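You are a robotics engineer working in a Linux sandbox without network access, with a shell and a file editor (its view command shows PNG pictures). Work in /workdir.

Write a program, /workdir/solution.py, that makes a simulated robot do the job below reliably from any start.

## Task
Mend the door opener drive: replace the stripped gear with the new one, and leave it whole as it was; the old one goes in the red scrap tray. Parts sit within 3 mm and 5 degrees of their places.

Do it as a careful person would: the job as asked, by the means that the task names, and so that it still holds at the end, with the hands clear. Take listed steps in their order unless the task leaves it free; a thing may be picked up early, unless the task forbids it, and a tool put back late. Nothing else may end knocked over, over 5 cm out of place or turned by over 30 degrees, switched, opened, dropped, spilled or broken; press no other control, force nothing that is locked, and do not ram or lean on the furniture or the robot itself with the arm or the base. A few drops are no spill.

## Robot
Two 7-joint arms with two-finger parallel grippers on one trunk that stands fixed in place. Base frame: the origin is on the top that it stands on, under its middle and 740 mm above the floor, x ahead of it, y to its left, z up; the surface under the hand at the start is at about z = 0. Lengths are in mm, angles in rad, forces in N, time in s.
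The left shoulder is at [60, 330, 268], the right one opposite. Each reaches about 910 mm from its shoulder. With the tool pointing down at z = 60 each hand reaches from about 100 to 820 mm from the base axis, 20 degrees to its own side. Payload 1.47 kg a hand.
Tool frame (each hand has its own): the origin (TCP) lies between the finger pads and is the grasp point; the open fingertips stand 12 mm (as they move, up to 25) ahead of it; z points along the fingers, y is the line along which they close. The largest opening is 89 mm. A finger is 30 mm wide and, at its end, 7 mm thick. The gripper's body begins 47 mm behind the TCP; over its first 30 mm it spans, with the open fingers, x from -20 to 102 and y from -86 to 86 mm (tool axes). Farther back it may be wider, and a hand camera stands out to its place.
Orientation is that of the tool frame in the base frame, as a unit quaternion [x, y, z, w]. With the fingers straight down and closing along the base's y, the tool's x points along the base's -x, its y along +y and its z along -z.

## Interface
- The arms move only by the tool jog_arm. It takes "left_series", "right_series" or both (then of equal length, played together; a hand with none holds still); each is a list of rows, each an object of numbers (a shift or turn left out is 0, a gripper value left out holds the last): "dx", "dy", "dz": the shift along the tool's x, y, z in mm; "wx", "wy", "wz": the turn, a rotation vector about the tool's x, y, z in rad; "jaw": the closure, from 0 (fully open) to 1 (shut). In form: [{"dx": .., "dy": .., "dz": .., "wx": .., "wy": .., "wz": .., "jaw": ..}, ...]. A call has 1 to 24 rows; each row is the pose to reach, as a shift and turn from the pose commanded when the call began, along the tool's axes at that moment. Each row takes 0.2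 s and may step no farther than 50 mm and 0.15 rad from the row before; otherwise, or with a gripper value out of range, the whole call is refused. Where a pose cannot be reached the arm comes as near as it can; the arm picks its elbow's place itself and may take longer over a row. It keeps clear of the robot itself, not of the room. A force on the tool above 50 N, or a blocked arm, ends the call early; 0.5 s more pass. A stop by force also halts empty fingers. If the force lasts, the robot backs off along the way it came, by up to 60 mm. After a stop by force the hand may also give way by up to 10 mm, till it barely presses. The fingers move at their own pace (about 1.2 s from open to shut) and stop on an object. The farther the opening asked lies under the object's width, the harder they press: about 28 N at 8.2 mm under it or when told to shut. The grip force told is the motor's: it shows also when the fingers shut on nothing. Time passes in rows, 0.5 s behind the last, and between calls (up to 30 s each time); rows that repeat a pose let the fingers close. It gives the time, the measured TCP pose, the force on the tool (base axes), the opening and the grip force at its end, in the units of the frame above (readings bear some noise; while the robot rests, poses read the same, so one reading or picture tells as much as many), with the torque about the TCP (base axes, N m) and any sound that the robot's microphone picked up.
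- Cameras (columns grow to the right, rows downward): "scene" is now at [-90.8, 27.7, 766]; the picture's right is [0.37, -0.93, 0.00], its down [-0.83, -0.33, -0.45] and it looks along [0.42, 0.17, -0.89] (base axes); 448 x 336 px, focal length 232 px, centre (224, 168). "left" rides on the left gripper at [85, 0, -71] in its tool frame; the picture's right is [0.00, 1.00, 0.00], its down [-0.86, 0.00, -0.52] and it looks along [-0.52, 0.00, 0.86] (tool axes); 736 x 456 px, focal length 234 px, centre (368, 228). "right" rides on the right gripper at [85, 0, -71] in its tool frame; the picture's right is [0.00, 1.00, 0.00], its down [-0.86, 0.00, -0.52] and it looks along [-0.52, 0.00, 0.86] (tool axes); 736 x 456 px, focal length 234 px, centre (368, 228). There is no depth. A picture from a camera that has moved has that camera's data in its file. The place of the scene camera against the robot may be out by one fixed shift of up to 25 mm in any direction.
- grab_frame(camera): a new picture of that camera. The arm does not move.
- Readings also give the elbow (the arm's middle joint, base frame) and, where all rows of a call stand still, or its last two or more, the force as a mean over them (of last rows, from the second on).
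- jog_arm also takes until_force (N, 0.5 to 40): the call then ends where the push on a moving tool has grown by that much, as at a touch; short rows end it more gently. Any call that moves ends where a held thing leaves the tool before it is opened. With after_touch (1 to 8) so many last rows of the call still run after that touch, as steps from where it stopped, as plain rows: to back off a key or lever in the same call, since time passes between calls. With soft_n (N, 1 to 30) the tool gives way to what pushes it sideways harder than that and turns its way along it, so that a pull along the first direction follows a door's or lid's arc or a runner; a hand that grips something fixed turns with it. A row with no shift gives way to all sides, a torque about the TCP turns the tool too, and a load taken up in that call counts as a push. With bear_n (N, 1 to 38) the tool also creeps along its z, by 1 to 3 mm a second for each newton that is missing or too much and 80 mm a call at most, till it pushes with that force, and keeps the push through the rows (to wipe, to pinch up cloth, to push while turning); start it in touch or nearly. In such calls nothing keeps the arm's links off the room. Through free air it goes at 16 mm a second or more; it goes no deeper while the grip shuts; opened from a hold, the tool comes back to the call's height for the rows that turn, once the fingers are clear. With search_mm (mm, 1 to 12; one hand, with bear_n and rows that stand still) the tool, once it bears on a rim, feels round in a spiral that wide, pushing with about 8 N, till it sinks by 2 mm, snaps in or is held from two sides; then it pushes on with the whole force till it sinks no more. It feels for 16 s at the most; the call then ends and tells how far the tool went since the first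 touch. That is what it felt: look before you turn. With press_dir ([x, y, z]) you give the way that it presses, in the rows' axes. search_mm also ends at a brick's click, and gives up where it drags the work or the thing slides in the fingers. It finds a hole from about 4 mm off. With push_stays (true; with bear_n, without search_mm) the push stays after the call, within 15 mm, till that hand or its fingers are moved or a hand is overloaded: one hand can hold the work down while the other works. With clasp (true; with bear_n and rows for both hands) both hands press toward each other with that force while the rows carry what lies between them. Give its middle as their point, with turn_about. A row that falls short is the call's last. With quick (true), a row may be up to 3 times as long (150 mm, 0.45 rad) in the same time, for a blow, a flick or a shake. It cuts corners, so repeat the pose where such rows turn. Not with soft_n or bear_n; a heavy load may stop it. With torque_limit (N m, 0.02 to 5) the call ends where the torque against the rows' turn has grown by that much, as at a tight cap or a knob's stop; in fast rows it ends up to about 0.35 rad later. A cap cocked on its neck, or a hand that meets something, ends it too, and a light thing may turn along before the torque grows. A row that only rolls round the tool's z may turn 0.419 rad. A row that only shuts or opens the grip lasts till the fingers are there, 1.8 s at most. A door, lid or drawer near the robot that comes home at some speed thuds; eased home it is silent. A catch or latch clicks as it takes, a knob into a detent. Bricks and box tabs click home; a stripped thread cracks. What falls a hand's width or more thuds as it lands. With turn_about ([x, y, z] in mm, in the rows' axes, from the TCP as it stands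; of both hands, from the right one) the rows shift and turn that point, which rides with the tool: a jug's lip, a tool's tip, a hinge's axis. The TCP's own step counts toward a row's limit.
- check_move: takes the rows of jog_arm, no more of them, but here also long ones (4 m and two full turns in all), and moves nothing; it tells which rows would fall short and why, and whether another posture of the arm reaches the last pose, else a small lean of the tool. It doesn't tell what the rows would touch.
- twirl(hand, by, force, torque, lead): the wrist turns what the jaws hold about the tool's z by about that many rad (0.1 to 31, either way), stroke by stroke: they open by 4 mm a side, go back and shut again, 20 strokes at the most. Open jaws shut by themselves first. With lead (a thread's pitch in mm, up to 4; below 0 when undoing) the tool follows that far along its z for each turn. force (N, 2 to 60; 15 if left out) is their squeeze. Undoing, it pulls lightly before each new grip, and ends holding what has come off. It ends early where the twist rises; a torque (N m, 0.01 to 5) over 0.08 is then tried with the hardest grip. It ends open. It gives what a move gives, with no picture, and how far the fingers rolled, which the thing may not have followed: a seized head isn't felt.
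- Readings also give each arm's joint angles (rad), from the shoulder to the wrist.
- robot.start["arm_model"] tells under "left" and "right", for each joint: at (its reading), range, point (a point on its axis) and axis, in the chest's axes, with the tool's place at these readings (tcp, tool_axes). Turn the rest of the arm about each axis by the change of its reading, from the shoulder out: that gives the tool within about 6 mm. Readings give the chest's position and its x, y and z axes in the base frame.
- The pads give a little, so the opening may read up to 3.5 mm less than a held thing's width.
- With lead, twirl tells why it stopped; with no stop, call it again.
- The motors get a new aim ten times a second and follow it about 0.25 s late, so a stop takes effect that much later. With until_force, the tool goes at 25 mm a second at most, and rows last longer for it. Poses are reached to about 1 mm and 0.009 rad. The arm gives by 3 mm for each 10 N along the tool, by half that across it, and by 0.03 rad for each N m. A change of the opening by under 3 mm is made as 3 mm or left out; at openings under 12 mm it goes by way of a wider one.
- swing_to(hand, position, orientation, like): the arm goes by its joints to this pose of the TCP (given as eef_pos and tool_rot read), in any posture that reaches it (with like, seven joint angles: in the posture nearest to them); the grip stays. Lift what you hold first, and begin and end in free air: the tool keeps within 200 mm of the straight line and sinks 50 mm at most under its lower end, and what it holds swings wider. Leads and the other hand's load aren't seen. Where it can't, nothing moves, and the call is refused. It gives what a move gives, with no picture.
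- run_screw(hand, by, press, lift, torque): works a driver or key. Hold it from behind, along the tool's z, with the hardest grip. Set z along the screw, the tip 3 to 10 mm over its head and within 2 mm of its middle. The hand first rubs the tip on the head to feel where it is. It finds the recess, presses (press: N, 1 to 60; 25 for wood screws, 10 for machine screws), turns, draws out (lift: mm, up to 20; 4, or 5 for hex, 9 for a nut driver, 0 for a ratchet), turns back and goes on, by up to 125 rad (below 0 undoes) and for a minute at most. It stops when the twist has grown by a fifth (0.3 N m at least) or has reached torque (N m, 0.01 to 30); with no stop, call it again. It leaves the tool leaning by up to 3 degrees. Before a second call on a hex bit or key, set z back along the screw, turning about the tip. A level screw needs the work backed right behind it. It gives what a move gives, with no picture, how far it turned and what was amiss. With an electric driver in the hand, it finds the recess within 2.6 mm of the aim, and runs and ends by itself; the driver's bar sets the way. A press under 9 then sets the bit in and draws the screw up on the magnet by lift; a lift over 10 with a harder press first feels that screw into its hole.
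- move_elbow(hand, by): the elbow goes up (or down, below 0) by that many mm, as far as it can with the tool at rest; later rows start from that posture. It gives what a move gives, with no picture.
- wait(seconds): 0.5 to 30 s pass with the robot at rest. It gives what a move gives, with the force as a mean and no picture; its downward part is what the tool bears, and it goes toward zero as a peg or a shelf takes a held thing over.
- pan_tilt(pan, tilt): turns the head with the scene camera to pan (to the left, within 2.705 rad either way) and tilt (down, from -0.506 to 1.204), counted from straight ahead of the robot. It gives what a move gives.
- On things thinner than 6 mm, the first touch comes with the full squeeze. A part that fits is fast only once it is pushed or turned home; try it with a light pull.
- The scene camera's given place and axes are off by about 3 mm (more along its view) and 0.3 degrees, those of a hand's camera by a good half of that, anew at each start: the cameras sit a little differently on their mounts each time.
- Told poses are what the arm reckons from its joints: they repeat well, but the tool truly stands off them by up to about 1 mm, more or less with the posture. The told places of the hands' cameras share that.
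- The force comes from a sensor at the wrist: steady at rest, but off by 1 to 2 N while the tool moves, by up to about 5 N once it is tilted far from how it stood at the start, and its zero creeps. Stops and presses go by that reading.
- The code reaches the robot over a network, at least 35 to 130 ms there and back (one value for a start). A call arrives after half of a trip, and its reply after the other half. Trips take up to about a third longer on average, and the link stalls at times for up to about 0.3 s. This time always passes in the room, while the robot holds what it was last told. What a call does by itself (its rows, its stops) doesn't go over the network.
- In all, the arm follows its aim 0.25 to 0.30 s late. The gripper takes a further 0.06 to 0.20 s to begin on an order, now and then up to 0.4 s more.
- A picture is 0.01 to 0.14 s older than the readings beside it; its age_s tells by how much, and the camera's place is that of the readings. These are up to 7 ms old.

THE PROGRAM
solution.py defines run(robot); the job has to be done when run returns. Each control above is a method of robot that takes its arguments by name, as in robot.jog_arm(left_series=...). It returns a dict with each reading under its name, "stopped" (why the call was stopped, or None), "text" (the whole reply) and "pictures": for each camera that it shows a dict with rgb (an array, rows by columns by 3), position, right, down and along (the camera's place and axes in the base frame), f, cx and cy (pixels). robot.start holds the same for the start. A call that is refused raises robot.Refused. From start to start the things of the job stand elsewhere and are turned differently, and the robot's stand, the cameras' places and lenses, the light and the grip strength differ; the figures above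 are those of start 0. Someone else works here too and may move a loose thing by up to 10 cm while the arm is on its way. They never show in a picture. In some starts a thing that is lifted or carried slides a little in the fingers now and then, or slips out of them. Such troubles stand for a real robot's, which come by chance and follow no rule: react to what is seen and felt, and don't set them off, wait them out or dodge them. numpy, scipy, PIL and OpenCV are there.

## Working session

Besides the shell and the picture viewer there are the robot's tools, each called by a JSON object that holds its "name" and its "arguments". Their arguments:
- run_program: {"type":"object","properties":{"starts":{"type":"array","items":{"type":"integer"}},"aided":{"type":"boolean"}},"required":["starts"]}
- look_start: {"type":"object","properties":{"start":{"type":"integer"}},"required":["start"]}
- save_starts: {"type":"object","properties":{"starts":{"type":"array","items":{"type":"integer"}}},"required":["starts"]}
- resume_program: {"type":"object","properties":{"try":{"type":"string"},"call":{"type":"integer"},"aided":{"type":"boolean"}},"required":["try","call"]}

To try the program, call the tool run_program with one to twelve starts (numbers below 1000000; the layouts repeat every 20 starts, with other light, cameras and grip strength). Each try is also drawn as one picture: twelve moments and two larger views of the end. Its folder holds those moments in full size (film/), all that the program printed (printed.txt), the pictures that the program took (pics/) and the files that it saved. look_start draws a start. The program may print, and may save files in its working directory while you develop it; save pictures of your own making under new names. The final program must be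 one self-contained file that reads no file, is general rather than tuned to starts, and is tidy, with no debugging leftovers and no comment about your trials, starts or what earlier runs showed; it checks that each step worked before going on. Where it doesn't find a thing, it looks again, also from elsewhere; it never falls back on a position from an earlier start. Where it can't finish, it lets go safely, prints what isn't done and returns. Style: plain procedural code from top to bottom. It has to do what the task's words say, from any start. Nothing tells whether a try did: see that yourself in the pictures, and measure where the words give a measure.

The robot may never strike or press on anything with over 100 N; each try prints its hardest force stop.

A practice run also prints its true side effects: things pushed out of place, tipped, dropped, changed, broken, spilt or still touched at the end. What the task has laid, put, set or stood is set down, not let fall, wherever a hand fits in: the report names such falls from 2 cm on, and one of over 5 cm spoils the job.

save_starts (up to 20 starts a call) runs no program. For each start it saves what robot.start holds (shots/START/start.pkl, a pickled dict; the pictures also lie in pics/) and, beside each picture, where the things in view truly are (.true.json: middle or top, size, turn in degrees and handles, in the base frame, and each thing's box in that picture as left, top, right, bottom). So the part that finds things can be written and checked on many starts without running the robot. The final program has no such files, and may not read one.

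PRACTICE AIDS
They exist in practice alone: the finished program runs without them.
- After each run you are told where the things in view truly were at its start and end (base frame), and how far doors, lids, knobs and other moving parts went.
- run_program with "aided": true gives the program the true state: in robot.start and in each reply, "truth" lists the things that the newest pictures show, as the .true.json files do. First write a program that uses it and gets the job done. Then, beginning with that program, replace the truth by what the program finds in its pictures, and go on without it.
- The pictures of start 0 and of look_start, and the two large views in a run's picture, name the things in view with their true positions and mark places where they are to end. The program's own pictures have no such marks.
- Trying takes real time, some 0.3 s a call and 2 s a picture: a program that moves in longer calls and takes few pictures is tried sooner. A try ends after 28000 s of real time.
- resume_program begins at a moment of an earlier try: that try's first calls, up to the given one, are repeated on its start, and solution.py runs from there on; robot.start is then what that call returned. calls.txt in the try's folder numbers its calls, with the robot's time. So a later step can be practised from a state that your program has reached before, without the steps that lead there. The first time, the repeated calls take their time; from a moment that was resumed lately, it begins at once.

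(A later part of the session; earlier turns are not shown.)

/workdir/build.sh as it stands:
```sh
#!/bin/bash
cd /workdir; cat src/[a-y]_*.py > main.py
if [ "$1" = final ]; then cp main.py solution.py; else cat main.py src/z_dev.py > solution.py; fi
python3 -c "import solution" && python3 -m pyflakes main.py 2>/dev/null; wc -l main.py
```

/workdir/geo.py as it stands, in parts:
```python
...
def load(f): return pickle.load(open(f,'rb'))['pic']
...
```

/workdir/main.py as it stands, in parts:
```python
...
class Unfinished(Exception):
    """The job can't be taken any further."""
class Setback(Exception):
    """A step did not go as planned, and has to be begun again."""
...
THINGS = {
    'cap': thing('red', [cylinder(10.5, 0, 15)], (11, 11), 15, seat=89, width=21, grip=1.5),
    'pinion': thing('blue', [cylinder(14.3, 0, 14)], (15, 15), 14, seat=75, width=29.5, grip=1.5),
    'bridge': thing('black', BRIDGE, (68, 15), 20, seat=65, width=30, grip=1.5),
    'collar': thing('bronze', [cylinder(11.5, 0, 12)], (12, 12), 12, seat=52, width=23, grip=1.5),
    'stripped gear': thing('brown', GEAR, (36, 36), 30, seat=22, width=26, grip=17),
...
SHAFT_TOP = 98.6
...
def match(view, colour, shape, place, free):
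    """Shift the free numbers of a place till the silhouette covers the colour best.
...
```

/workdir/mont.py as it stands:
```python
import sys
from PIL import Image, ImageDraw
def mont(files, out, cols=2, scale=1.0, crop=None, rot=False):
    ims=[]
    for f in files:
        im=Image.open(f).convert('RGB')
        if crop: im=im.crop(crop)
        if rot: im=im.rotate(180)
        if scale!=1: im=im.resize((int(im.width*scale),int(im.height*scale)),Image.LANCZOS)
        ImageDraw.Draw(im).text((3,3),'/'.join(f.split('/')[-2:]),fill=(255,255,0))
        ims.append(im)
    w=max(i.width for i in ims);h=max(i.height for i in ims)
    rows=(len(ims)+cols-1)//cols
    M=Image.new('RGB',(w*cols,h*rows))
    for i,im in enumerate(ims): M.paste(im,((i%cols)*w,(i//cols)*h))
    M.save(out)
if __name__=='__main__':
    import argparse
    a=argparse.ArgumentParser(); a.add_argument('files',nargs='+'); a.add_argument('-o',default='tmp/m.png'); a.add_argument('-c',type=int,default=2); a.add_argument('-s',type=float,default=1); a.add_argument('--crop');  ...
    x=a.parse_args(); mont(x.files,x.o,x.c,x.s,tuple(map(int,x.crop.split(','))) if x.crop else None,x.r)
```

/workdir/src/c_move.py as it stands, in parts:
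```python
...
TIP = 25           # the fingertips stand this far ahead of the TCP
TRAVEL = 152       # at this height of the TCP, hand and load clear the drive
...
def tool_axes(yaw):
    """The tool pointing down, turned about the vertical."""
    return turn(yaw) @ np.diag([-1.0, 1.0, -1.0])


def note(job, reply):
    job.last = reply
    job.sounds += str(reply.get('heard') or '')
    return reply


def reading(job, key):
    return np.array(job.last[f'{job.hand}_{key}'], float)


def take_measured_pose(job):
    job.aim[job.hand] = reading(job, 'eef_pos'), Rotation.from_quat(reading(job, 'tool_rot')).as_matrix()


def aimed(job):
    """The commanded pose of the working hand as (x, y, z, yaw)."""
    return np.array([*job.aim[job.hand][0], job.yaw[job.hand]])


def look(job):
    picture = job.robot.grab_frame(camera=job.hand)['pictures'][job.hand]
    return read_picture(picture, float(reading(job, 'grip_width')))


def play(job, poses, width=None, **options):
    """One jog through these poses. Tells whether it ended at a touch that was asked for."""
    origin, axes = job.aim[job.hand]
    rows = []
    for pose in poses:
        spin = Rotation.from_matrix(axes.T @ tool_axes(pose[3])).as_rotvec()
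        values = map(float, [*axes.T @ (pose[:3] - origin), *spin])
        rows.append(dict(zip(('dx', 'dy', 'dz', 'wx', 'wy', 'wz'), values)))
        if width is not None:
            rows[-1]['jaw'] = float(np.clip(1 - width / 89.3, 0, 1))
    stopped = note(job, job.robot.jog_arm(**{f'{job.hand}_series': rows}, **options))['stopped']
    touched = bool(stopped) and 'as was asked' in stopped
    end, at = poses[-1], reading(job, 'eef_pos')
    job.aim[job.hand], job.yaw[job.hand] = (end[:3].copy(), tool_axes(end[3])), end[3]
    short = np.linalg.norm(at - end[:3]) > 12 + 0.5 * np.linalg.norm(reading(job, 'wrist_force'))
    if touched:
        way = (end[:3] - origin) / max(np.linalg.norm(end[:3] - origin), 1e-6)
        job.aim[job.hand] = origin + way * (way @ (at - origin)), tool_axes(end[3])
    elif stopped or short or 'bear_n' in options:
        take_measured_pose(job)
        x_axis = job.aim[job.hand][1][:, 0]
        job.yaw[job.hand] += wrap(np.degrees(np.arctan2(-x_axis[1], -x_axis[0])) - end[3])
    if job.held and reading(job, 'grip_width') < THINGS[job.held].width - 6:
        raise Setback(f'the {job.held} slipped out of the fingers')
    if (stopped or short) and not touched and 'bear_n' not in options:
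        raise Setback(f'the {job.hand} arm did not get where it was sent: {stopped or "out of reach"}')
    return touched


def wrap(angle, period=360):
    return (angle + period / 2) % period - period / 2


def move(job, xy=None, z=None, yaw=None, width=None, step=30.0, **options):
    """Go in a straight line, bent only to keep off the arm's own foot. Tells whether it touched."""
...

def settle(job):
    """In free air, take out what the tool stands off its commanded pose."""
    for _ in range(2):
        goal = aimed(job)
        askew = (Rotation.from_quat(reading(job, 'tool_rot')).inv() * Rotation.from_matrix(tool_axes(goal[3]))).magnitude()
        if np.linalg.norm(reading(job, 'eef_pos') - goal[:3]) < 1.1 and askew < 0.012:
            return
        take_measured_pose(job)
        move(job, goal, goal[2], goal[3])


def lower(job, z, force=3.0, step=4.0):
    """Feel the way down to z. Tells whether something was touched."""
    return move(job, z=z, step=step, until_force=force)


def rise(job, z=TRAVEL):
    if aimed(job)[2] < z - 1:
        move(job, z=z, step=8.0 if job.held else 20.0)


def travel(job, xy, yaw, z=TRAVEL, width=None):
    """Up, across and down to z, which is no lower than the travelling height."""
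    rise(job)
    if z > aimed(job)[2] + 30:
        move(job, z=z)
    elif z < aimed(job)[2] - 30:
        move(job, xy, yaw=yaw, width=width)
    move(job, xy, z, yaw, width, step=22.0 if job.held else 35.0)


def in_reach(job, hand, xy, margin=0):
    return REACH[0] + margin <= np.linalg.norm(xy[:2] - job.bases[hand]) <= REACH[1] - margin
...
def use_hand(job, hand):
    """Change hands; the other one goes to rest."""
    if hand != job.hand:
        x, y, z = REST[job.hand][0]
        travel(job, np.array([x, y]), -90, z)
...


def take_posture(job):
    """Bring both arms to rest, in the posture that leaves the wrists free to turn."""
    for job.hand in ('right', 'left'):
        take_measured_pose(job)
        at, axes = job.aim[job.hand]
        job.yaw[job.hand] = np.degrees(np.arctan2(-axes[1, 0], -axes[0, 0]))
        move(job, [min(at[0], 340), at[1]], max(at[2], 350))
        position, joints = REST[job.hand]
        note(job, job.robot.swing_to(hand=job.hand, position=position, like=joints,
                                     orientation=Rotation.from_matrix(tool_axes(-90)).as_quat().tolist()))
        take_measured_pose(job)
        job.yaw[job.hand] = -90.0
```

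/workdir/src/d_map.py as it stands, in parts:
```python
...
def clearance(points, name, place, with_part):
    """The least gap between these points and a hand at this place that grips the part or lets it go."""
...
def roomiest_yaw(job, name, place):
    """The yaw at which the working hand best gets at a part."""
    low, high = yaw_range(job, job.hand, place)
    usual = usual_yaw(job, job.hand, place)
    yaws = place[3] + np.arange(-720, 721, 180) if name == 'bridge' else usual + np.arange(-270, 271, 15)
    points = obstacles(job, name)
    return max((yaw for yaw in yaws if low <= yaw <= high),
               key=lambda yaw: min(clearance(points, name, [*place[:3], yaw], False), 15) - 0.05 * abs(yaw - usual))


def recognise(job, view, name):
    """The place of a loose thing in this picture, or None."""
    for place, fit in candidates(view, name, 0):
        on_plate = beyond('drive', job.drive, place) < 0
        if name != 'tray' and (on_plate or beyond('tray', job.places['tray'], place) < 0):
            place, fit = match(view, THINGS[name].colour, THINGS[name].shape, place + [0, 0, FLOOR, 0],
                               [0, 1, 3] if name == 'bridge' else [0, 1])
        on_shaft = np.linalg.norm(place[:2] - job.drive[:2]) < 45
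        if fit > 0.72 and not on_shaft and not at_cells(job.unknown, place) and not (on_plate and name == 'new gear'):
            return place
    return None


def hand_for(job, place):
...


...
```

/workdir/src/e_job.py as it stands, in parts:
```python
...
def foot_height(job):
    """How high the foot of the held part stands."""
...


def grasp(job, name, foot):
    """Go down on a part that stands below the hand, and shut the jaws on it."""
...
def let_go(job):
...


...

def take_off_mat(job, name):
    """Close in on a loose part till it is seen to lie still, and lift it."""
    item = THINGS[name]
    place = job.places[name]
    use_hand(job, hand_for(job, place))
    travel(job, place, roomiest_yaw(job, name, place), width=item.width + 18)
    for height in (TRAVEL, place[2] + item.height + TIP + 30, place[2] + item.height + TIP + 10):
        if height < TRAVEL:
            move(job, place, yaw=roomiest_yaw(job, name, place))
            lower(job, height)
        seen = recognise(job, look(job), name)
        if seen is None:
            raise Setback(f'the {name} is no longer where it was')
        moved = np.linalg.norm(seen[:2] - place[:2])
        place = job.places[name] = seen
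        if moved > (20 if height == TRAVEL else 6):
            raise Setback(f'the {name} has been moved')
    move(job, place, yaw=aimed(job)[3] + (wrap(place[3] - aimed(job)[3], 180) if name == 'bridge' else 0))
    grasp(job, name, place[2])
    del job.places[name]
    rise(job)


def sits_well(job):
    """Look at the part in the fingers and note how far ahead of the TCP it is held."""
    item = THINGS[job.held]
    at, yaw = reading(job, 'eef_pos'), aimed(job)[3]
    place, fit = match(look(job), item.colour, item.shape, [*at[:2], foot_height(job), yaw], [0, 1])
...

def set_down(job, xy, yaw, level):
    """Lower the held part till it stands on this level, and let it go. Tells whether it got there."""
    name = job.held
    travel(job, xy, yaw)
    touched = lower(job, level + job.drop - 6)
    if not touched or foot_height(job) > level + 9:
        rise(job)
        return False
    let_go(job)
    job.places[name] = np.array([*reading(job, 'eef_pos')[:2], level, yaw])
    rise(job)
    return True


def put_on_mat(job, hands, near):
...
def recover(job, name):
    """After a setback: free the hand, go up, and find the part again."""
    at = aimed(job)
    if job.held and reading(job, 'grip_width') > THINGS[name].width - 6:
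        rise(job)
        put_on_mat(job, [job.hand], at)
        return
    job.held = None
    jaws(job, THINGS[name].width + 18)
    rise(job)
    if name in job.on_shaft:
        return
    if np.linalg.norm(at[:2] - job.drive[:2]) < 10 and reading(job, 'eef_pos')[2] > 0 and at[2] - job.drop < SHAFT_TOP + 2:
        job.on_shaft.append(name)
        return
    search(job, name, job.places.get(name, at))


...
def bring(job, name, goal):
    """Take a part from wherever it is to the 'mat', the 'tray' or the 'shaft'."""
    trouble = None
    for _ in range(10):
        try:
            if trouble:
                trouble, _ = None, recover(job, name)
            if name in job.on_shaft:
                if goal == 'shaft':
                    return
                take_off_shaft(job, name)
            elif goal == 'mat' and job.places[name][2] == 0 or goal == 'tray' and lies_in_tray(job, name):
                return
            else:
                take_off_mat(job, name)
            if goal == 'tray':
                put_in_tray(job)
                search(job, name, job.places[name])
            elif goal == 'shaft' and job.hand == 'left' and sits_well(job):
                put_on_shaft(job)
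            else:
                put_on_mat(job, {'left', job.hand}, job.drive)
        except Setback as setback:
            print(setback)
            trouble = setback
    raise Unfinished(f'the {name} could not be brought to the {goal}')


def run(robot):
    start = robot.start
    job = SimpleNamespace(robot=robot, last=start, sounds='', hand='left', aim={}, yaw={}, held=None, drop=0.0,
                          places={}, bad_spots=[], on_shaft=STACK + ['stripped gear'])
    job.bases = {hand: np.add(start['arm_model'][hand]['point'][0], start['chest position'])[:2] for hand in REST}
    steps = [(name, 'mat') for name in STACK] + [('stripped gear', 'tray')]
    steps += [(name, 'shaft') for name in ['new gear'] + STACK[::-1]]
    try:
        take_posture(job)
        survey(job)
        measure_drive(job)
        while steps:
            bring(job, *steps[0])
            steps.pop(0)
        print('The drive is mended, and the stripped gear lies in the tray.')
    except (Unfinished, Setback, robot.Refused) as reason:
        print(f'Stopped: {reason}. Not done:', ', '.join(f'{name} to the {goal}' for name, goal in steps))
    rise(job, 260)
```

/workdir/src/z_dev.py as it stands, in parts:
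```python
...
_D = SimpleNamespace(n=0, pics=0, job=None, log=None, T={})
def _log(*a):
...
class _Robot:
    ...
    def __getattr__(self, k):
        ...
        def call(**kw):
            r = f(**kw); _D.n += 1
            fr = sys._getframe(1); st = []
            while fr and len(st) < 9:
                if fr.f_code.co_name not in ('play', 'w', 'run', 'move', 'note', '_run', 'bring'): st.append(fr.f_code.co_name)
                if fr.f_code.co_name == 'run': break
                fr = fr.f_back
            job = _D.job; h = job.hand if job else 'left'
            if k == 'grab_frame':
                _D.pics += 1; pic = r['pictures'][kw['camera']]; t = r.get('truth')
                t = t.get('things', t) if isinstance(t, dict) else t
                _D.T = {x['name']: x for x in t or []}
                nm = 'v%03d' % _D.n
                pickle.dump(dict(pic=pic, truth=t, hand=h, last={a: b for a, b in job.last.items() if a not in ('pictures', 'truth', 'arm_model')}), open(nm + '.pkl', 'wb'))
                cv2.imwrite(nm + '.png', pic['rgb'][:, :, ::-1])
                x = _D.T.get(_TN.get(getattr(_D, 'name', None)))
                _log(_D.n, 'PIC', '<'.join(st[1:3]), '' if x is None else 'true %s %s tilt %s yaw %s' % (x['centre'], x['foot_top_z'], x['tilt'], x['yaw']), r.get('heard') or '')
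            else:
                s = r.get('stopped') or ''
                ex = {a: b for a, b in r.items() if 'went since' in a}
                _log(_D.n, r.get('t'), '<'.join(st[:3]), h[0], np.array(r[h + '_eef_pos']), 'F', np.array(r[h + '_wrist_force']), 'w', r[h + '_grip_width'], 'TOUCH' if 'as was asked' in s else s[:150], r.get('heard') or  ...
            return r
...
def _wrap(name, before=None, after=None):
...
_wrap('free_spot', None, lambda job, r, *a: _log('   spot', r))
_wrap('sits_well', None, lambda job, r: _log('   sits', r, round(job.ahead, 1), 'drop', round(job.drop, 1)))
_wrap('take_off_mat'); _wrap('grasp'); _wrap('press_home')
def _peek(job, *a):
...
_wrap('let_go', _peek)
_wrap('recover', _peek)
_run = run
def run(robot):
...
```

```bash
cd /workdir
sed -n '76,100p' runs/012_start44/log.txt | cut -c1-190; grep -n "!!" runs/012_start44/log.txt; tail -42 runs/012_start44/log.txt | head -26| cut -c1-190
```

```text
65 131.2 rise<take_off_shaft l [330.2 147.8 151.9] F [-0.2 -0.6 -1. ] w 25.8  
66 135.9 travel<put_in_tray l [ 328.5 -274.3  152.2] F [ 0.2 -0.7 -0.5] w 25.8  
67 PIC put_in_tray true [329.0, -273.0, 126.0] [110.0, 141.0] tilt 0 yaw -98.0 
   seen tray [ 343.1 -218.3    0.    68.7]
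68 137.4 travel<set_down<put_in_tray l [ 344.4 -218.1  151.6] F [ 0.  -0.7 -0.9] w 25.8  
69 142.8 lower<set_down<put_in_tray l [ 343.4 -219.    59.3] F [ 0.  -0.7 -0.5] w 25.8  
70 144.5 lower<set_down<put_in_tray l [ 343.6 -218.4   45.8] F [ 0.  -1.   0.4] w 25.8 TOUCH 
71 PIC _peek<set_down true [344.0, -216.0, 19.0] [4.0, 34.0] tilt 0 yaw -98.0 
72 145.8 jaws<let_go<set_down l [ 343.8 -218.3   45.8] F [ 0.2 -0.8 -0.1] w 44.1  
73 147.8 rise<set_down<put_in_tray l [ 343.7 -218.1  152.1] F [ 0.1 -0.7 -0.3] w 44.1  
74 148.6 travel<search l [ 344.7 -218.   152. ] F [ 0.2 -0.6 -0.3] w 44.1  
75 PIC search true [344.0, -216.0, 19.0] [4.0, 34.0] tilt 0 yaw -98.0 
   seen stripped gear [ 343.3 -220.1    4.     3.8]
== new gear shaft
76 150.5 travel<use_hand<take_off_mat l [ 345.  -218.7  319.3] F [ 0.3 -0.6  0. ] w 44.1  
77 155.7 travel<use_hand<take_off_mat l [329.  520.2 319.6] F [-0.1 -0.5 -0.5] w 44.1  
78 161.9 travel<take_off_mat r [194.   91.5 351.7] F [ 0.   0.  -0.1] w 44.1  
79 163.5 travel<take_off_mat r [178.  211.  351.7] F [ 0.3 -0.1  0.2] w 44.1  
80 165.1 travel<take_off_mat r [177.7 211.2 212.4] F [0.1 0.3 0. ] w 44.1  
!! Setback the right arm did not get where it was sent: out of reach
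81 PIC _peek true [181.0, 217.0, 15.0] [0.0, 30.0] tilt 0 yaw 52.0 
82 166.0 jaws<recover r [177.9 211.2 212.7] F [0.  0.3 0.2] w 44.1  
83 168.1 travel<search<recover r [179.  211.3 212.3] F [ 0.2  0.1 -0.1] w 44.1  
84 169.1 travel<search<recover r [179.  211.4 152.4] F [0.  0.2 0.3] w 44.1  
85 PIC search<recover true [181.0, 217.0, 15.0] [0.0, 30.0] tilt 0 yaw 52.0 
95:!! Setback the right arm did not get where it was sent: out of reach
85 PIC search<recover true [181.0, 217.0, 15.0] [0.0, 30.0] tilt 0 yaw 52.0 
   seen new gear [183.2 216.7   0.   31.5]
86 170.9 travel<take_off_mat r [185.4 211.2 151.8] F [0.  0.2 0.2] w 44.1  
87 PIC take_off_mat true [181.0, 217.0, 15.0] [0.0, 30.0] tilt 0 yaw 52.0 
   seen new gear [181.8 215.8   0.   96.5]
88 171.8 take_off_mat r [185.3 211.3 151.9] F [0.  0.2 0.2] w 44.1  
89 175.8 lower<take_off_mat r [185.6 211.2  84.9] F [0.  0.2 0.2] w 44.1  
90 PIC take_off_mat true [181.0, 217.0, 15.0] [0.0, 30.0] tilt 0 yaw 52.0 
   seen new gear [180.1 215.2   0.   94.4]
91 178.6 take_off_mat r [183.8 211.8  84.7] F [0.1 0.2 0. ] w 44.1  
92 180.4 lower<take_off_mat r [183.6 211.9  64.9] F [0.  0.2 0.2] w 44.1  
93 PIC take_off_mat true [181.0, 217.0, 15.0] [0.0, 30.0] tilt 0 yaw 52.0 
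   seen new gear [178.5 216.    0.  142. ]
94 181.6 take_off_mat r [183.1 214.3  65. ] F [-0.5  0.8 -0.6] w 44.1  
Traceback (most recent call last):
  File "solution.py", line 855, in run
    try: _run(_Robot(robot))
         ~~~~^^^^^^^^^^^^^^^
  File "solution.py", line 790, in run
    rise(job, 260)
    ~~~~^^^^^^^^^^
  File "solution.py", line 322, in rise
    move(job, z=z, step=8.0 if job.held else 20.0)
    ~~~~^^^^^^^^^^^^^^^^^^^^^^^^^^^^^^^^^^^^^^^^^^
  File "solution.py", line 293, in move
    if play(job, poses[first:first + 24], width, **options):
```

```bash
cd /workdir; cut -c1-150 runs/012_start41/log.txt | awk 'NR>8' | sed -e 's/<take_off_shaft//; s/<put_on_mat//; s/<take_off_mat//' | awk '/== cap mat/,/== pinion mat/ {print} /== new gear shaft/,/== collar shaft/ {print} /== bridge shaft/,/== pinion shaft/ {print} /== cap shaft/,/END stripped/ {print}'
```

```text
== cap mat
20 27.1 travel l [378.7  -0.6 151.9] F [0.  0.2 0.2] w 38.4  
21 28.0 settle<grasp l [380.6   0.3 151.8] F [-0.1  0.1 -0.3] w 38.4  
22 30.7 lower<grasp l [380.3   0.2 115.7] F [-0.2  0.3 -0.2] w 38.4  
23 32.1 jaws<grasp l [380.3  -0.1 115.5] F [-0.7  0.   0. ] w 20.8  
24 34.6 take_off_shaft l [380.1   0.3 131.9] F [ 0.1  0.2 -0.4] w 20.8  pop
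25 35.9 rise l [380.1  -0.2 152.5] F [ 0.1  0.2 -0.1] w 20.8  
   spot [225.  -5.]
26 38.5 travel<set_down l [225.2  -5.4 152. ] F [ 0.   0.3 -0.4] w 20.8  
27 44.0 lower<set_down l [225.4  -5.7  56. ] F [ 0.2  0.2 -0.2] w 20.8  
28 46.5 lower<set_down l [225.9  -6.1  26.6] F [-0.2  0.   0.6] w 20.8 TOUCH 
29 PIC _peek<set_down true [226.0, -6.0, 8.0] [0.0, 15.0] tilt 0 yaw -98.0 
30 47.9 jaws<let_go<set_down l [225.9  -6.1  26.5] F [0.2 0.1 0. ] w 39.1  
31 50.1 rise<set_down l [225.   -5.6 152.2] F [ 0.2  0.4 -0.3] w 39.1  
== pinion mat
== new gear shaft
79 161.3 travel l [419.4 241.6 151. ] F [ 0.2  0.3 -0.4] w 44.0  
80 PIC take_off_mat true [423.0, 243.0, 15.0] [0.0, 30.0] tilt 0 yaw -30.0 
   seen new gear [421.9 242.1   0.   54.6]
81 162.4 take_off_mat l [421.7 242.8 150.9] F [ 0.4  0.2 -0.1] w 44.0  
82 166.5 lower l [422.3 242.3  84.2] F [0.3 0.4 0. ] w 44.0  
83 PIC take_off_mat true [423.0, 243.0, 15.0] [0.0, 30.0] tilt 0 yaw -30.0 
   seen new gear [422.5 241.6   0.   58.8]
84 167.6 take_off_mat l [422.2 242.4  84.1] F [0.1 0.2 0. ] w 44.0  
85 169.4 lower l [422.9 242.   63.9] F [ 0.1  0.2 -0.5] w 44.0  
86 PIC take_off_mat true [423.0, 243.0, 15.0] [0.0, 30.0] tilt 0 yaw -30.0 
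   seen new gear [422.9 241.8   0.  107.8]
87 170.5 take_off_mat l [422.8 242.   63.8] F [ 0.1  0.3 -0.2] w 44.0  
88 171.4 settle<grasp l [422.8 242.1  65. ] F [ 0.1  0.3 -0.4] w 44.0  
89 173.3 lower<grasp l [422.8 241.9  41.8] F [ 0.1  0.4 -0.2] w 44.0  
90 174.7 jaws<grasp l [423.1 241.9  41.8] F [ 0.   0.2 -0.1] w 26.0  
91 178.2 rise l [423.  241.6 152. ] F [ 0.4  0.4 -0.8] w 26.0  
92 PIC sits_well true [424.0, 242.0, 126.0] [111.0, 141.0] tilt 0 yaw -30.0 
   sits True -0.0 drop 41.8
93 181.5 travel<put_on_shaft l [381.1  -0.9 151.3] F [ 0.2  0.5 -0.8] w 26.0  
94 182.4 settle<put_on_shaft l [380.4   0.1 151.8] F [ 0.1  0.3 -0.8] w 26.0  
95 184.7 lower<put_on_shaft l [380.1  -0.5 125.5] F [ 0.2 -2.6 -0.8] w 26.0 TOUCH 
96 207.2 put_on_shaft l [380.6  -1.4  63.7] F [-1.1  3.   7.7] w 26.0   [0.2, -0.8, -0.8]
97 PIC _peek<put_on_shaft true [380.0, 0.0, 37.0] [22.0, 52.0] tilt 0 yaw -32.0 
98 209.2 jaws<let_go<put_on_shaft l [380.6  -0.7  60.2] F [ 0.4  0.5 -0.2] w 44.0  
99 210.9 rise<put_on_shaft l [380.2  -1.4 148.2] F [ 0.5  0.4 -0.3] w 44.0  
== collar shaft
== bridge shaft
120 245.0 travel l [299.5 204.2 152.1] F [ 0.4  0.4 -0.3] w 48.0  
121 PIC take_off_mat true [301.0, 205.0, 10.0] [0.0, 20.0] tilt 0 yaw -90.0 
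   seen bridge [300.7 203.    0.   90.7]
122 246.2 take_off_mat l [299.7 202.6 152.5] F [ 0.4  0.5 -0.3] w 48.0  
123 250.9 lower l [299.8 202.8  75.7] F [ 0.2  0.5 -0.4] w 48.0  
124 PIC take_off_mat true [301.0, 205.0, 10.0] [0.0, 20.0] tilt 0 yaw -90.0 
   seen bridge [300.7 202.6   0.   90.5]
125 252.0 take_off_mat l [299.9 202.7  75.9] F [ 0.4  0.4 -0.4] w 48.0  
126 253.9 lower l [300.3 202.6  55.6] F [ 0.1  0.5 -0.3] w 48.0  
127 PIC take_off_mat true [301.0, 205.0, 10.0] [0.0, 20.0] tilt 0 yaw -90.0 
   seen bridge [300.3 202.5   0.   90. ]
128 255.1 take_off_mat l [299.5 202.5  55.5] F [ 0.5  0.4 -0.1] w 48.0  
129 257.3 lower<grasp l [299.5 202.5  27.2] F [ 0.6  0.7 -0.2] w 48.0  
130 258.8 jaws<grasp l [300.1 202.3  26.8] F [ 0.5  0.5 -0.2] w 30.1  
131 262.7 rise l [299.6 202.6 152.4] F [ 0.5  0.6 -0.9] w 30.1  
132 PIC sits_well true [300.0, 205.0, 136.0] [126.0, 146.0] tilt 0 yaw -90.0 
   sits True -0.5 drop 26.8
133 265.6 travel<put_on_shaft l [380.6   0.1 151.9] F [ 0.5  0.6 -0.8] w 30.1  
134 268.0 lower<put_on_shaft l [380.8  -0.1 126.1] F [-0.5  0.7  0.5] w 30.1 TOUCH 
135 273.2 put_on_shaft l [380.1  -3.   93.2] F [0.1 0.7 0.2] w 30.1 stopped in row 3 (left hand): it sank and bears again, or is held from two sides; 
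136 PIC _peek<put_on_shaft true [380.0, 0.0, 76.0] [66.0, 86.0] tilt 0 yaw -90.0 
137 274.8 jaws<let_go<put_on_shaft l [380.   -3.   93.1] F [ 0.3  0.3 -0.3] w 47.7  
138 276.1 rise<press_home<put_on_shaft l [380.5  -3.4 137.9] F [ 0.5  0.3 -0.1] w 47.7  
139 277.5 press_home<put_on_shaft l [381.   -0.2 137.7] F [ 0.2  0.4 -0.4] w 16.4  
140 278.4 jaws<press_home<put_on_shaft l [381.   -0.2 137.7] F [ 0.1  0.3 -0.5] w 16.4  
141 281.4 lower<press_home<put_on_shaft l [380.5  -0.5 100.8] F [0.3 1.  0.5] w 16.4 TOUCH 
142 282.2 press_home<put_on_shaft l [380.7  -0.7 100.7] F [-0.8  1.9  4.6] w 16.7  
143 283.1 press_home<put_on_shaft l [381.   -0.7 100.6] F [-2.   2.2  8.7] w 16.7  
144 284.0 press_home<put_on_shaft l [380.9  -0.6 100.6] F [-1.7  2.3 10.7] w 16.7  
145 284.9 press_home<put_on_shaft l [381.   -0.8 100.4] F [-2.8  3.5 14.6] w 17.1  
146 285.7 press_home<put_on_shaft l [381.   -0.4  99.7] F [-4.2  5.2 18.1] w 17.1  snap
147 287.2 press_home<put_on_shaft l [379.4   1.8 105.9] F [ 0.4  0.6 -0.4] w 16.4  
148 288.5 rise<put_on_shaft l [379.7   0.5 152.5] F [0.6 0.4 0. ] w 16.4  
== pinion shaft
== cap shaft
168 335.9 travel l [223.8  -4.4 146.1] F [0.2 0.6 0. ] w 38.4  
169 PIC take_off_mat true [226.0, -6.0, 8.0] [0.0, 15.0] tilt 0 yaw -98.0 
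   seen cap [225.3  -5.7   0.   82.9]
170 336.9 take_off_mat l [222.7  -4.3 146.1] F [ 0.1  0.6 -0.1] w 38.4  
171 341.8 lower l [222.8  -3.7  63.9] F [ 0.   0.9 -0.3] w 38.4  
172 PIC take_off_mat true [226.0, -6.0, 8.0] [0.0, 15.0] tilt 0 yaw -98.0 
   seen cap [225.6  -5.8   0.   81.4]
173 342.9 take_off_mat l [222.8  -3.8  64. ] F [ 0.2  0.7 -0.1] w 38.4  
174 344.8 lower l [223.2  -3.5  43.5] F [ 0.2  0.6 -0.1] w 38.4  
175 PIC take_off_mat true [226.0, -6.0, 8.0] [0.0, 15.0] tilt 0 yaw -98.0 
   seen cap [225.7  -5.6   0.   81.4]
176 345.8 take_off_mat l [223.3  -3.6  43.8] F [0.1 0.6 0. ] w 38.4  
177 346.7 settle<grasp l [225.6  -5.3  50.3] F [ 0.1  0.3 -0.1] w 38.4  
178 348.6 lower<grasp l [225.9  -5.2  26.4] F [0.3 0.4 0. ] w 38.4  
179 350.0 jaws<grasp l [225.8  -5.4  26.5] F [0.3 0.4 0.2] w 20.8  
180 353.9 rise l [225.8  -5.7 152.3] F [ 0.2  0.5 -0.3] w 20.8  
181 PIC sits_well true [225.0, -6.0, 134.0] [127.0, 142.0] tilt 0 yaw -98.0 
   sits False -9.7 drop 26.5
   spot [225.  -5.]
182 355.1 travel<set_down l [224.7  -5.5 152.1] F [ 0.1  0.4 -0.3] w 20.8  
183 360.6 lower<set_down l [225.3  -4.9  56.3] F [ 0.2  0.7 -0.5] w 20.8  
184 363.1 lower<set_down l [225.7  -5.   26.4] F [ 0.3  0.6 -0.1] w 20.8 TOUCH 
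185 PIC _peek<set_down true [225.0, -5.0, 8.0] [0.0, 15.0] tilt 0 yaw -98.0 
186 364.6 jaws<let_go<set_down l [225.7  -5.   26.4] F [ 0.2  0.6 -0.1] w 39.1  
187 366.8 rise<set_down l [224.7  -5.1 152.4] F [ 0.2  0.3 -0.2] w 39.1  
188 367.8 travel l [225.9  -5.2 152.1] F [ 0.   0.5 -0.2] w 39.1  
189 PIC take_off_mat true [225.0, -5.0, 8.0] [0.0, 15.0] tilt 0 yaw -98.0 
   seen cap [225.4  -5.2   0.   81.2]
190 368.8 take_off_mat l [225.9  -5.2 152.1] F [ 0.2  0.7 -0.4] w 39.1  
191 373.7 lower l [225.3  -5.2  70. ] F [0.2 0.6 0. ] w 39.1  
192 PIC take_off_mat true [225.0, -5.0, 8.0] [0.0, 15.0] tilt 0 yaw -98.0 
   seen cap [225.1  -4.7   0.   81.2]
193 374.8 take_off_mat l [225.5  -4.1  70.1] F [0.3 0.6 0.1] w 39.1  
194 376.6 lower l [225.   -4.3  49.8] F [ 0.3  0.3 -0.1] w 39.1  
195 PIC take_off_mat true [225.0, -5.0, 8.0] [0.0, 15.0] tilt 0 yaw -98.0 
   seen cap [225.   -5.4   0.   81.2]
196 377.7 take_off_mat l [225.   -5.5  49.8] F [ 0.4  0.2 -0.1] w 39.1  
197 379.6 lower<grasp l [225.2  -5.   26.7] F [0.2 0.3 0. ] w 39.1  
198 381.1 jaws<grasp l [225.2  -5.1  26.8] F [0.3 0.5 0.1] w 20.8  
199 384.9 rise l [225.   -5.3 152.2] F [ 0.4  0.6 -0.3] w 20.8  
200 PIC sits_well true [224.0, -6.0, 134.0] [127.0, 142.0] tilt 0 yaw -98.0 
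   sits False -10.5 drop 26.8
   spot [225.  -5.]
201 386.2 travel<set_down l [224.9  -5.4 151.9] F [ 0.4  0.4 -0.4] w 20.8  
202 391.7 lower<set_down l [224.6  -5.3  56.7] F [0.2 0.8 0.1] w 20.8  
203 394.2 lower<set_down l [225.5  -4.6  26.6] F [0.3 0.3 0.1] w 20.8 TOUCH 
204 PIC _peek<set_down true [225.0, -4.0, 8.0] [0.0, 15.0] tilt 0 yaw -98.0 
205 395.6 jaws<let_go<set_down l [225.4  -4.7  26.7] F [ 0.2  0.3 -0.1] w 39.1  
206 397.7 rise<set_down l [224.8  -4.7 152.4] F [0.4 0.3 0.1] w 39.1  
207 398.6 travel l [224.9  -4.9 152.1] F [0.4 0.4 0.1] w 39.1  
208 PIC take_off_mat true [225.0, -5.0, 8.0] [0.0, 15.0] tilt 0 yaw -98.0 
   seen cap [225.4  -4.    0.   81.3]
209 399.6 take_off_mat l [225.1  -3.8 151.9] F [ 0.4  0.3 -0.1] w 39.1  
210 404.5 lower l [225.2  -3.6  70.6] F [0.1 0.3 0. ] w 39.1  
211 PIC take_off_mat true [225.0, -5.0, 8.0] [0.0, 15.0] tilt 0 yaw -98.0 
   seen cap [225.4  -4.4   0.   81.3]
212 405.6 take_off_mat l [225.3  -3.7  70.7] F [ 0.1  0.5 -0.2] w 39.1  
213 407.5 lower l [225.1  -4.   49.8] F [0.1 0.3 0. ] w 39.1  
214 PIC take_off_mat true [225.0, -5.0, 8.0] [0.0, 15.0] tilt 0 yaw -98.0 
   seen cap [225.1  -4.6   0.   81.2]
215 408.6 take_off_mat l [225.3  -4.   50. ] F [0.  0.2 0. ] w 39.1  
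216 410.4 lower<grasp l [225.4  -4.3  26.7] F [0.2 0.3 0.1] w 39.1  
217 411.9 jaws<grasp l [225.4  -4.2  26.6] F [-0.1  0.5  0.2] w 20.8  
218 415.8 rise l [224.8  -4.6 152.2] F [ 0.3  0.5 -0.5] w 20.8  
219 PIC sits_well true [224.0, -5.0, 134.0] [127.0, 142.0] tilt 0 yaw -98.0 
   sits False -12.1 drop 26.6
   spot [225.  -5.]
220 417.0 travel<set_down l [224.9  -4.4 152.1] F [ 0.1  0.2 -0.3] w 20.8  
221 422.5 lower<set_down l [224.6  -4.9  56.7] F [ 0.1  0.4 -0.2] w 20.8  
222 425.0 lower<set_down l [225.3  -5.1  26.1] F [-0.1  0.6 -0.1] w 20.8 TOUCH 
223 PIC _peek<set_down true [225.0, -5.0, 8.0] [0.0, 15.0] tilt 0 yaw -98.0 
224 426.5 jaws<let_go<set_down l [225.3  -5.1  26.1] F [-0.1  0.3 -0.3] w 39.1  
225 428.5 rise<set_down l [224.1  -4.9 152.6] F [ 0.1  0.4 -0.2] w 39.1  
226 429.4 travel l [225.5  -5.  152.4] F [ 0.   0.4 -0.1] w 39.1  
227 PIC take_off_mat true [225.0, -5.0, 8.0] [0.0, 15.0] tilt 0 yaw -98.0 
   seen cap [224.8  -4.9   0.   81.3]
228 430.5 take_off_mat l [224.4  -4.9 152.3] F [ 0.   0.5 -0.1] w 39.1  
229 435.4 lower l [225.   -4.6  70.3] F [0.  0.3 0. ] w 39.1  
230 PIC take_off_mat true [225.0, -5.0, 8.0] [0.0, 15.0] tilt 0 yaw -98.0 
   seen cap [225.   -4.9   0.   81.2]
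231 436.5 take_off_mat l [225.1  -4.6  70.5] F [-0.1  0.4  0. ] w 39.1  
232 438.3 lower l [224.9  -5.2  50. ] F [-0.2  0.4  0.2] w 39.1  
233 PIC take_off_mat true [225.0, -5.0, 8.0] [0.0, 15.0] tilt 0 yaw -98.0 
   seen cap [224.8  -5.3   0.   81.2]
234 439.4 take_off_mat l [224.6  -4.3  50.1] F [-0.4  0.1  0.1] w 39.1  
235 441.3 lower<grasp l [225.   -4.9  27.1] F [ 0.   0.3 -0.1] w 39.1  
236 442.8 jaws<grasp l [225.   -5.   27.1] F [-0.2  0.3  0.1] w 20.8  
237 446.6 rise l [224.1  -5.  152.5] F [-0.2  0.5 -0.6] w 20.8  
238 PIC sits_well true [224.0, -5.0, 134.0] [127.0, 142.0] tilt 0 yaw -98.0 
   sits True -3.2 drop 27.1
239 449.9 travel<put_on_shaft l [379.9   2.8 152.4] F [ 0.   0.2 -0.1] w 20.8  
240 452.4 lower<put_on_shaft l [379.9   1.6 123.7] F [-0.1 -2.1  0. ] w 20.8 TOUCH 
241 455.4 put_on_shaft l [380.5   0.7 117.3] F [-1.1 -0.4  1.6] w 20.8 stopped in row 3 (left hand): it sank and bears again, or is held from two side
242 PIC _peek<put_on_shaft true [380.0, 0.0, 98.0] [90.0, 106.0] tilt 0 yaw -90.0 
243 456.9 jaws<let_go<put_on_shaft l [380.6   0.6 117.3] F [-0.1  0.5 -0.1] w 39.1  
244 458.8 rise<press_home<put_on_shaft l [381.5   0.8 137.5] F [0.  0.3 0. ] w 39.1  
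245 460.5 press_home<put_on_shaft l [381.3  -0.2 137.1] F [ 0.   0.3 -0.1] w 0.0  
246 461.3 jaws<press_home<put_on_shaft l [381.3  -0.3 137.1] F [-0.1  0.3  0. ] w 0.0  
247 463.0 lower<press_home<put_on_shaft l [381.9   0.1 129.5] F [-0.3  0.2  0.6] w 0.0 TOUCH 
248 463.8 press_home<put_on_shaft l [382.1  -0.2 129.4] F [-0.9  1.   4.4] w 0.0  
249 464.7 press_home<put_on_shaft l [382.1  -0.3 129.3] F [-1.8  2.8  9.1] w 0.0  
250 465.6 press_home<put_on_shaft l [382.1  -0.4 129.1] F [-2.3  3.9 11.3] w 0.0  
251 466.5 press_home<put_on_shaft l [381.8  -0.1 128.1] F [-3.4  3.9 13.9] w 0.0  snap
252 467.9 press_home<put_on_shaft l [381.4   0.3 135.1] F [-0.1  0.5 -0.2] w 0.0  
253 468.8 rise<put_on_shaft l [380.9   1.1 151.9] F [ 0.   0.3 -0.1] w 0.0  
254 470.7 rise l [380.5   0.9 259.9] F [-0.1  0.3  0. ] w 0.0  
255 PIC  true [380.0, 0.0, 97.0] [89.0, 104.0] tilt 0 yaw -90.0 
END cap ([380.0, 0.0, 97.0], [89.0, 104.0], 0, -90.0)
END pinion ([380.0, 0.0, 82.0], [75.0, 89.0], 0, -92.0)
END bridge ([380.0, 0.0, 75.0], [65.0, 85.0], 0, -90.0)
END collar None
END new gear ([380.0, 0.0, 37.0], [22.0, 52.0], 0, -32.0)
END stripped gear ([228.0, -234.0, 19.0], [4.0, 34.0], 0, -108.0)
```

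```bash
cd /workdir; python3 mont.py runs/012_start41/v181.png runs/012_start44/{v087,v090,v093}.png -o tmp/m.png -c 2 -s 0.8; python3 - <<'E'
import pickle,numpy as np
from scipy.spatial.transform import Rotation as R
for n in (81,85,87,90,93):
    l=pickle.load(open(f'/workdir/runs/012_start44/v{n:03d}.pkl','rb'))['last']
    M=R.from_quat(l['right_tool_rot']).as_matrix(); print(n,l['right_eef_pos'],round(np.degrees(np.arctan2(-M[1,0],-M[0,0])),1),M[:,2].round(3),l['right_joint angles'])
l=pickle.load(open(f'/workdir/runs/012_start44/v081.pkl','rb'))['last']; print(l['text'][-900:]); print([k for k in l if not k.startswith(('left','right'))])
E
ls runs/012_start44/film | head -20
```

```text
81 [177.7, 211.2, 212.4] -179.8 [ 0.  0. -1.] [-0.766, -0.794, 1.733, 1.663, 0.796, 1.389, 0.85]
85 [179.0, 211.4, 152.4] -143.4 [ 0.  0. -1.] [-0.815, -0.763, 1.897, 1.759, 0.775, 1.21, 0.222]
87 [185.4, 211.2, 151.8] -173.6 [ 0.002  0.002 -1.   ] [-0.819, -0.789, 1.874, 1.754, 0.801, 1.223, 0.724]
90 [185.6, 211.2, 84.9] -173.5 [ 0.004  0.    -1.   ] [-0.906, -0.805, 2.054, 1.813, 0.82, 1.056, 0.714]
93 [183.6, 211.9, 64.9] 126.5 [ 0.002 -0.001 -1.   ] [-0.972, -0.771, 2.168, 1.827, 0.768, 0.974, 1.792]
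, 319.8]
left_tool_rot: [0.707, 0.708, 0.001, -0.002]
left_wrist_force: [0.2, -0.6, -0.3]
left_torque: [0.08, 0.03, 0.02]
left_grip_width: 44.1
left_finger_force: 0.0
left_joint angles: [-0.262, -0.536, -0.265, 2.253, -0.14, 1.41, 1.101]
left_elbow: [-46.0, 316.0, 546.1]
right_eef_pos: [177.7, 211.2, 212.4]
right_tool_rot: [1.0, 0.002, 0.0, 0.0]
right_wrist_force: [0.1, 0.3, 0.0]
right_torque: [-0.03, 0.02, 0.01]
right_grip_width: 44.1
right_finger_force: 0.1
right_joint angles: [-0.766, -0.794, 1.733, 1.663, 0.796, 1.389, 0.85]
right_elbow: [-59.0, -144.0, 467.1]
right hand out of reach, approached as far as the arm can: row 5 (row 5: the arm would meet the other arm; short by 26.0 mm and 0.0 rad)
right joints allow a turn about the tool's z of: [0.0, -0.524]
chest position: [-0.0, -0.1, 268.0]
chest axes: [[1.0, 0.0, 0.0], [0.0, 1.0, 0.0], [0.0, 0.0, 1.0]]
head pan, tilt: [0.131, 1.03]
['stopped', 'text', 't', 'chest position', 'chest axes', 'head pan, tilt']
00_0s.png
01_12s.png
02_31s.png
03_44s.png
04_61s.png
05_73s.png
06_93s.png
07_107s.png
08_121s.png
09_136s.png
10_165s.png
11_182s.png
```

View /workdir/tmp/m.png

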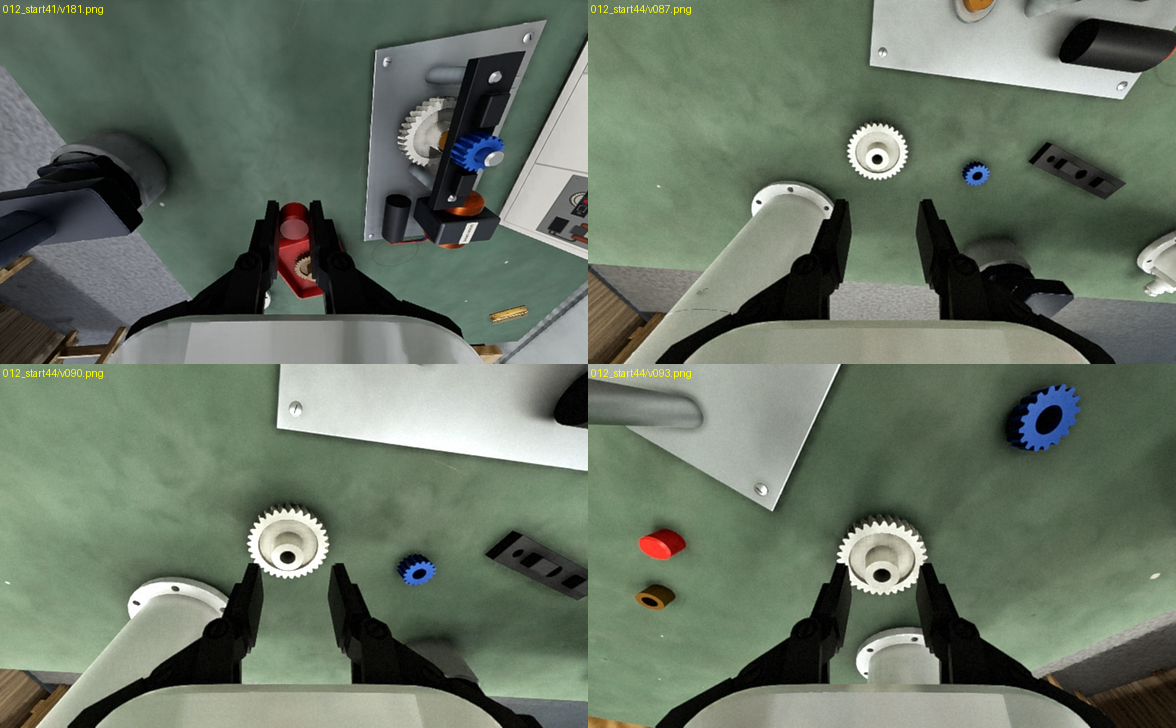

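```bash
cd /workdir
python3 - <<'E'
s=open('src/c_move.py').read()
a=s.index('def play('); b=s.index('def wrap(')
s=s[:a]+'''def rows_to(job, poses):
    """Rows from the commanded pose through these poses. A lean of the tool is taken out on the way."""
    origin, axes = job.aim[job.hand]
    lean = Rotation.from_matrix(tool_axes(job.yaw[job.hand]).T @ axes).as_rotvec()
    rows = []
    for index, pose in enumerate(poses):
        left = max(0.0, 1 - 0.03 * (index + 1) / max(np.linalg.norm(lean), 1e-6))
        spin = Rotation.from_matrix(axes.T @ tool_axes(pose[3])) * Rotation.from_rotvec(lean * left)
        values = map(float, [*axes.T @ (pose[:3] - origin), *spin.as_rotvec()])
        rows.append(dict(zip(('dx', 'dy', 'dz', 'wx', 'wy', 'wz'), values)))
    return rows


def play(job, poses, width=None, **options):
    """One jog through these poses. Tells whether it ended at a touch that was asked for."""
    origin, axes = job.aim[job.hand]
    rows = rows_to(job, poses)
    if width is not None:
        rows = [dict(row, jaw=float(np.clip(1 - width / 89.3, 0, 1))) for row in rows]
    reply = note(job, job.robot.jog_arm(**{f'{job.hand}_series': rows}, **options))
    touched = 'as was asked' in (reply['stopped'] or '')
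    fault = 'out of reach' if 'out of reach' in reply['text'] else None if touched else reply['stopped']
    end, job.yaw[job.hand] = poses[-1][:3], poses[-1][3]
    if touched:
        way = (end - origin) / max(np.linalg.norm(end - origin), 1e-6)
        end = origin + way * (way @ (reading(job, 'eef_pos') - origin))
    job.aim[job.hand] = end.copy(), axes @ Rotation.from_rotvec([rows[-1][key] for key in ('wx', 'wy', 'wz')]).as_matrix()
    if fault or 'bear_n' in options:
        take_measured_pose(job)
    if job.held and reading(job, 'grip_width') < THINGS[job.held].width - 6:
        raise Setback(f'the {job.held} slipped out of the fingers')
    if fault and 'bear_n' not in options:
        raise Setback(f'the {job.hand} arm did not get where it was sent: {fault}')
    return touched


def can_reach(job, poses):
    return 'every row is in reach' in job.robot.check_move(**{f'{job.hand}_series': rows_to(job, poses)})['text']


'''+s[b:]
s=s.replace('''def take_measured_pose(job):
    job.aim[job.hand] = reading(job, 'eef_pos'), Rotation.from_quat(reading(job, 'tool_rot')).as_matrix()
''','''def take_measured_pose(job):
    """Count from where the tool really is."""
    axes = Rotation.from_quat(reading(job, 'tool_rot')).as_matrix()
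    job.aim[job.hand] = reading(job, 'eef_pos'), axes
    job.yaw[job.hand] += wrap(np.degrees(np.arctan2(-axes[1, 0], -axes[0, 0])) - job.yaw[job.hand])
''')
s=s.replace('''        at, axes = job.aim[job.hand]
        job.yaw[job.hand] = np.degrees(np.arctan2(-axes[1, 0], -axes[0, 0]))
''','''        at = aimed(job)
''')
s=s.replace('''        take_measured_pose(job)
        job.yaw[job.hand] = -90.0
''','''        take_measured_pose(job)
''')
s=s.replace('''    move(job, xy, z, yaw, width, step=22.0 if job.held else 35.0)
''','''    move(job, xy, z, yaw, width, step=22.0 if job.held else 35.0)
    if z == TRAVEL:
        settle(job)
''')
s=s.replace("    if aimed(job)[2] < z - 1:","    if aimed(job)[2] < z - 3:")
s=s.replace('''    elif z < aimed(job)[2] - 30:
''','''    elif z < aimed(job)[2] - 30:
''')
open('src/c_move.py','w').write(s)

s=open('src/d_map.py').read()
a=s.index("    return max((yaw for yaw in yaws if low"); b=s.index("def recognise")
s=s[:a]+'''    merit = {yaw: min(clearance(points, name, [*place[:3], yaw], False), 20) - 0.05 * abs(yaw - usual)
             for yaw in yaws if low <= yaw <= high}
    for yaw in sorted(merit, key=merit.get, reverse=True):
        way = np.linspace(aimed(job), [*place[:2], max(aimed(job)[2], TRAVEL), yaw], 9)[1:]
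        down = np.linspace(way[-1], [*place[:2], place[2] + THINGS[name].grip + TIP, yaw], 13)[1:]
        if can_reach(job, [*way, *down]):
            return yaw
    raise Unfinished(f'the {name} lies where the hand cannot get at it')


'''+s[b:]
open('src/d_map.py','w').write(s)

s=open('src/e_job.py').read()
a=s.index("def take_off_mat"); b=s.index("def set_down")
s=s[:a]+'''def take_off_mat(job, name):
    """Close in on a loose part while it is seen to lie still, check how it sits in the fingers, and lift it."""
    item = THINGS[name]
    place = job.places[name]
    use_hand(job, hand_for(job, place))
    travel(job, place, roomiest_yaw(job, name, place), width=item.width + 18)
    for height, allowed in ((TRAVEL, 20), (place[2] + item.height + TIP + 14, 8)):
        if height < TRAVEL:
            lower(job, height)
        seen = recognise(job, look(job), name)
        if seen is None or np.linalg.norm(seen[:2] - place[:2]) > allowed:
            job.places[name] = place if seen is None else seen
            raise Setback(f'the {name} is no longer where it was')
        place = job.places[name] = seen
        move(job, place, yaw=aimed(job)[3] + (wrap(place[3] - aimed(job)[3], 180) if name == 'bridge' else 0))
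    grasp(job, name, place[2])
    at, yaw = reading(job, 'eef_pos'), aimed(job)[3]
    held_at, fit = match(look(job), item.colour, item.shape, [*at[:2], place[2], yaw], [0, 1])
    job.ahead = (held_at[:3] - at) @ tool_axes(yaw)[:, 0] if fit > 0.7 else 0.0
    if abs(job.ahead) > 5:
        let_go(job)
        raise Setback(f'the {name} sits badly in the fingers')
    del job.places[name]
    rise(job)


'''+s[b:]
s=s.replace(" and job.hand == 'left' and sits_well(job):"," and job.hand == 'left':")
s=s.replace("aim={}, yaw={}, held","aim={}, yaw={'left': 0.0, 'right': 0.0}, held")
a=s.index("    settle(job)\n    job.sounds = ''"); b=s.index("    else:\n        rise(job)\n        return put_on_mat(job, ['left'], job.drive)")
s=s[:a]+'''    unloaded, job.sounds = reading(job, 'wrist_force'), ''
    reached = np.inf
    for _ in range(6):
        lower(job, item.seat + job.drop - 3, force=3.0 if reached == np.inf else 6.0)
        if foot_height(job) > item.seat + 2.5:
            if foot_height(job) > min(SHAFT_TOP - 2.5, reached - 1):
                play(job, [aimed(job)] * 3, bear_n=8, search_mm=5)
            else:
                move(job, aimed(job)[:2] + (reading(job, 'wrist_force') - unloaded)[:2] / 7)
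        reached = foot_height(job)
        if reached < item.seat + 2.5:
            break
'''+s[b:]
open('src/e_job.py','w').write(s)

s=open('src/z_dev.py').read()
s=s.replace("_wrap('sits_well', None, lambda job, r: _log('   sits', r, round(job.ahead, 1), 'drop', round(job.drop, 1)))\n_wrap('take_off_mat');","_wrap('roomiest_yaw', None, lambda job, r, *a: _log('   yaw', r))\n_wrap('take_off_mat', None, lambda job, r, *a: _log('   ahead', round(job.ahead, 1), 'drop', round(job.drop, 1)));")
s=s.replace("_wrap('recover', _peek)","_wrap('recover', _peek)\n_wrap('travel', None, lambda job, r, *a: job.held and _peek(job))")
s=s.replace("""            else:
                s = r.get""","""            elif k == 'check_move':
                if 'every row' not in r['text']: _log(_D.n, 'check', r['text'][:160].replace('\\n', ' | '))
            else:
                s = r.get""")
s=s.replace("r.get('heard') or '')\n            elif","r.get('heard') or '', ('INHAND %s' % (np.array([*x['centre'][:2], x['foot_top_z'][0] + job.drop]) - reading(job, 'eef_pos'))) if x and job.held else '')\n            elif")
open('src/z_dev.py','w').write(s)
E
./build.sh
```

```text
807 main.py
```

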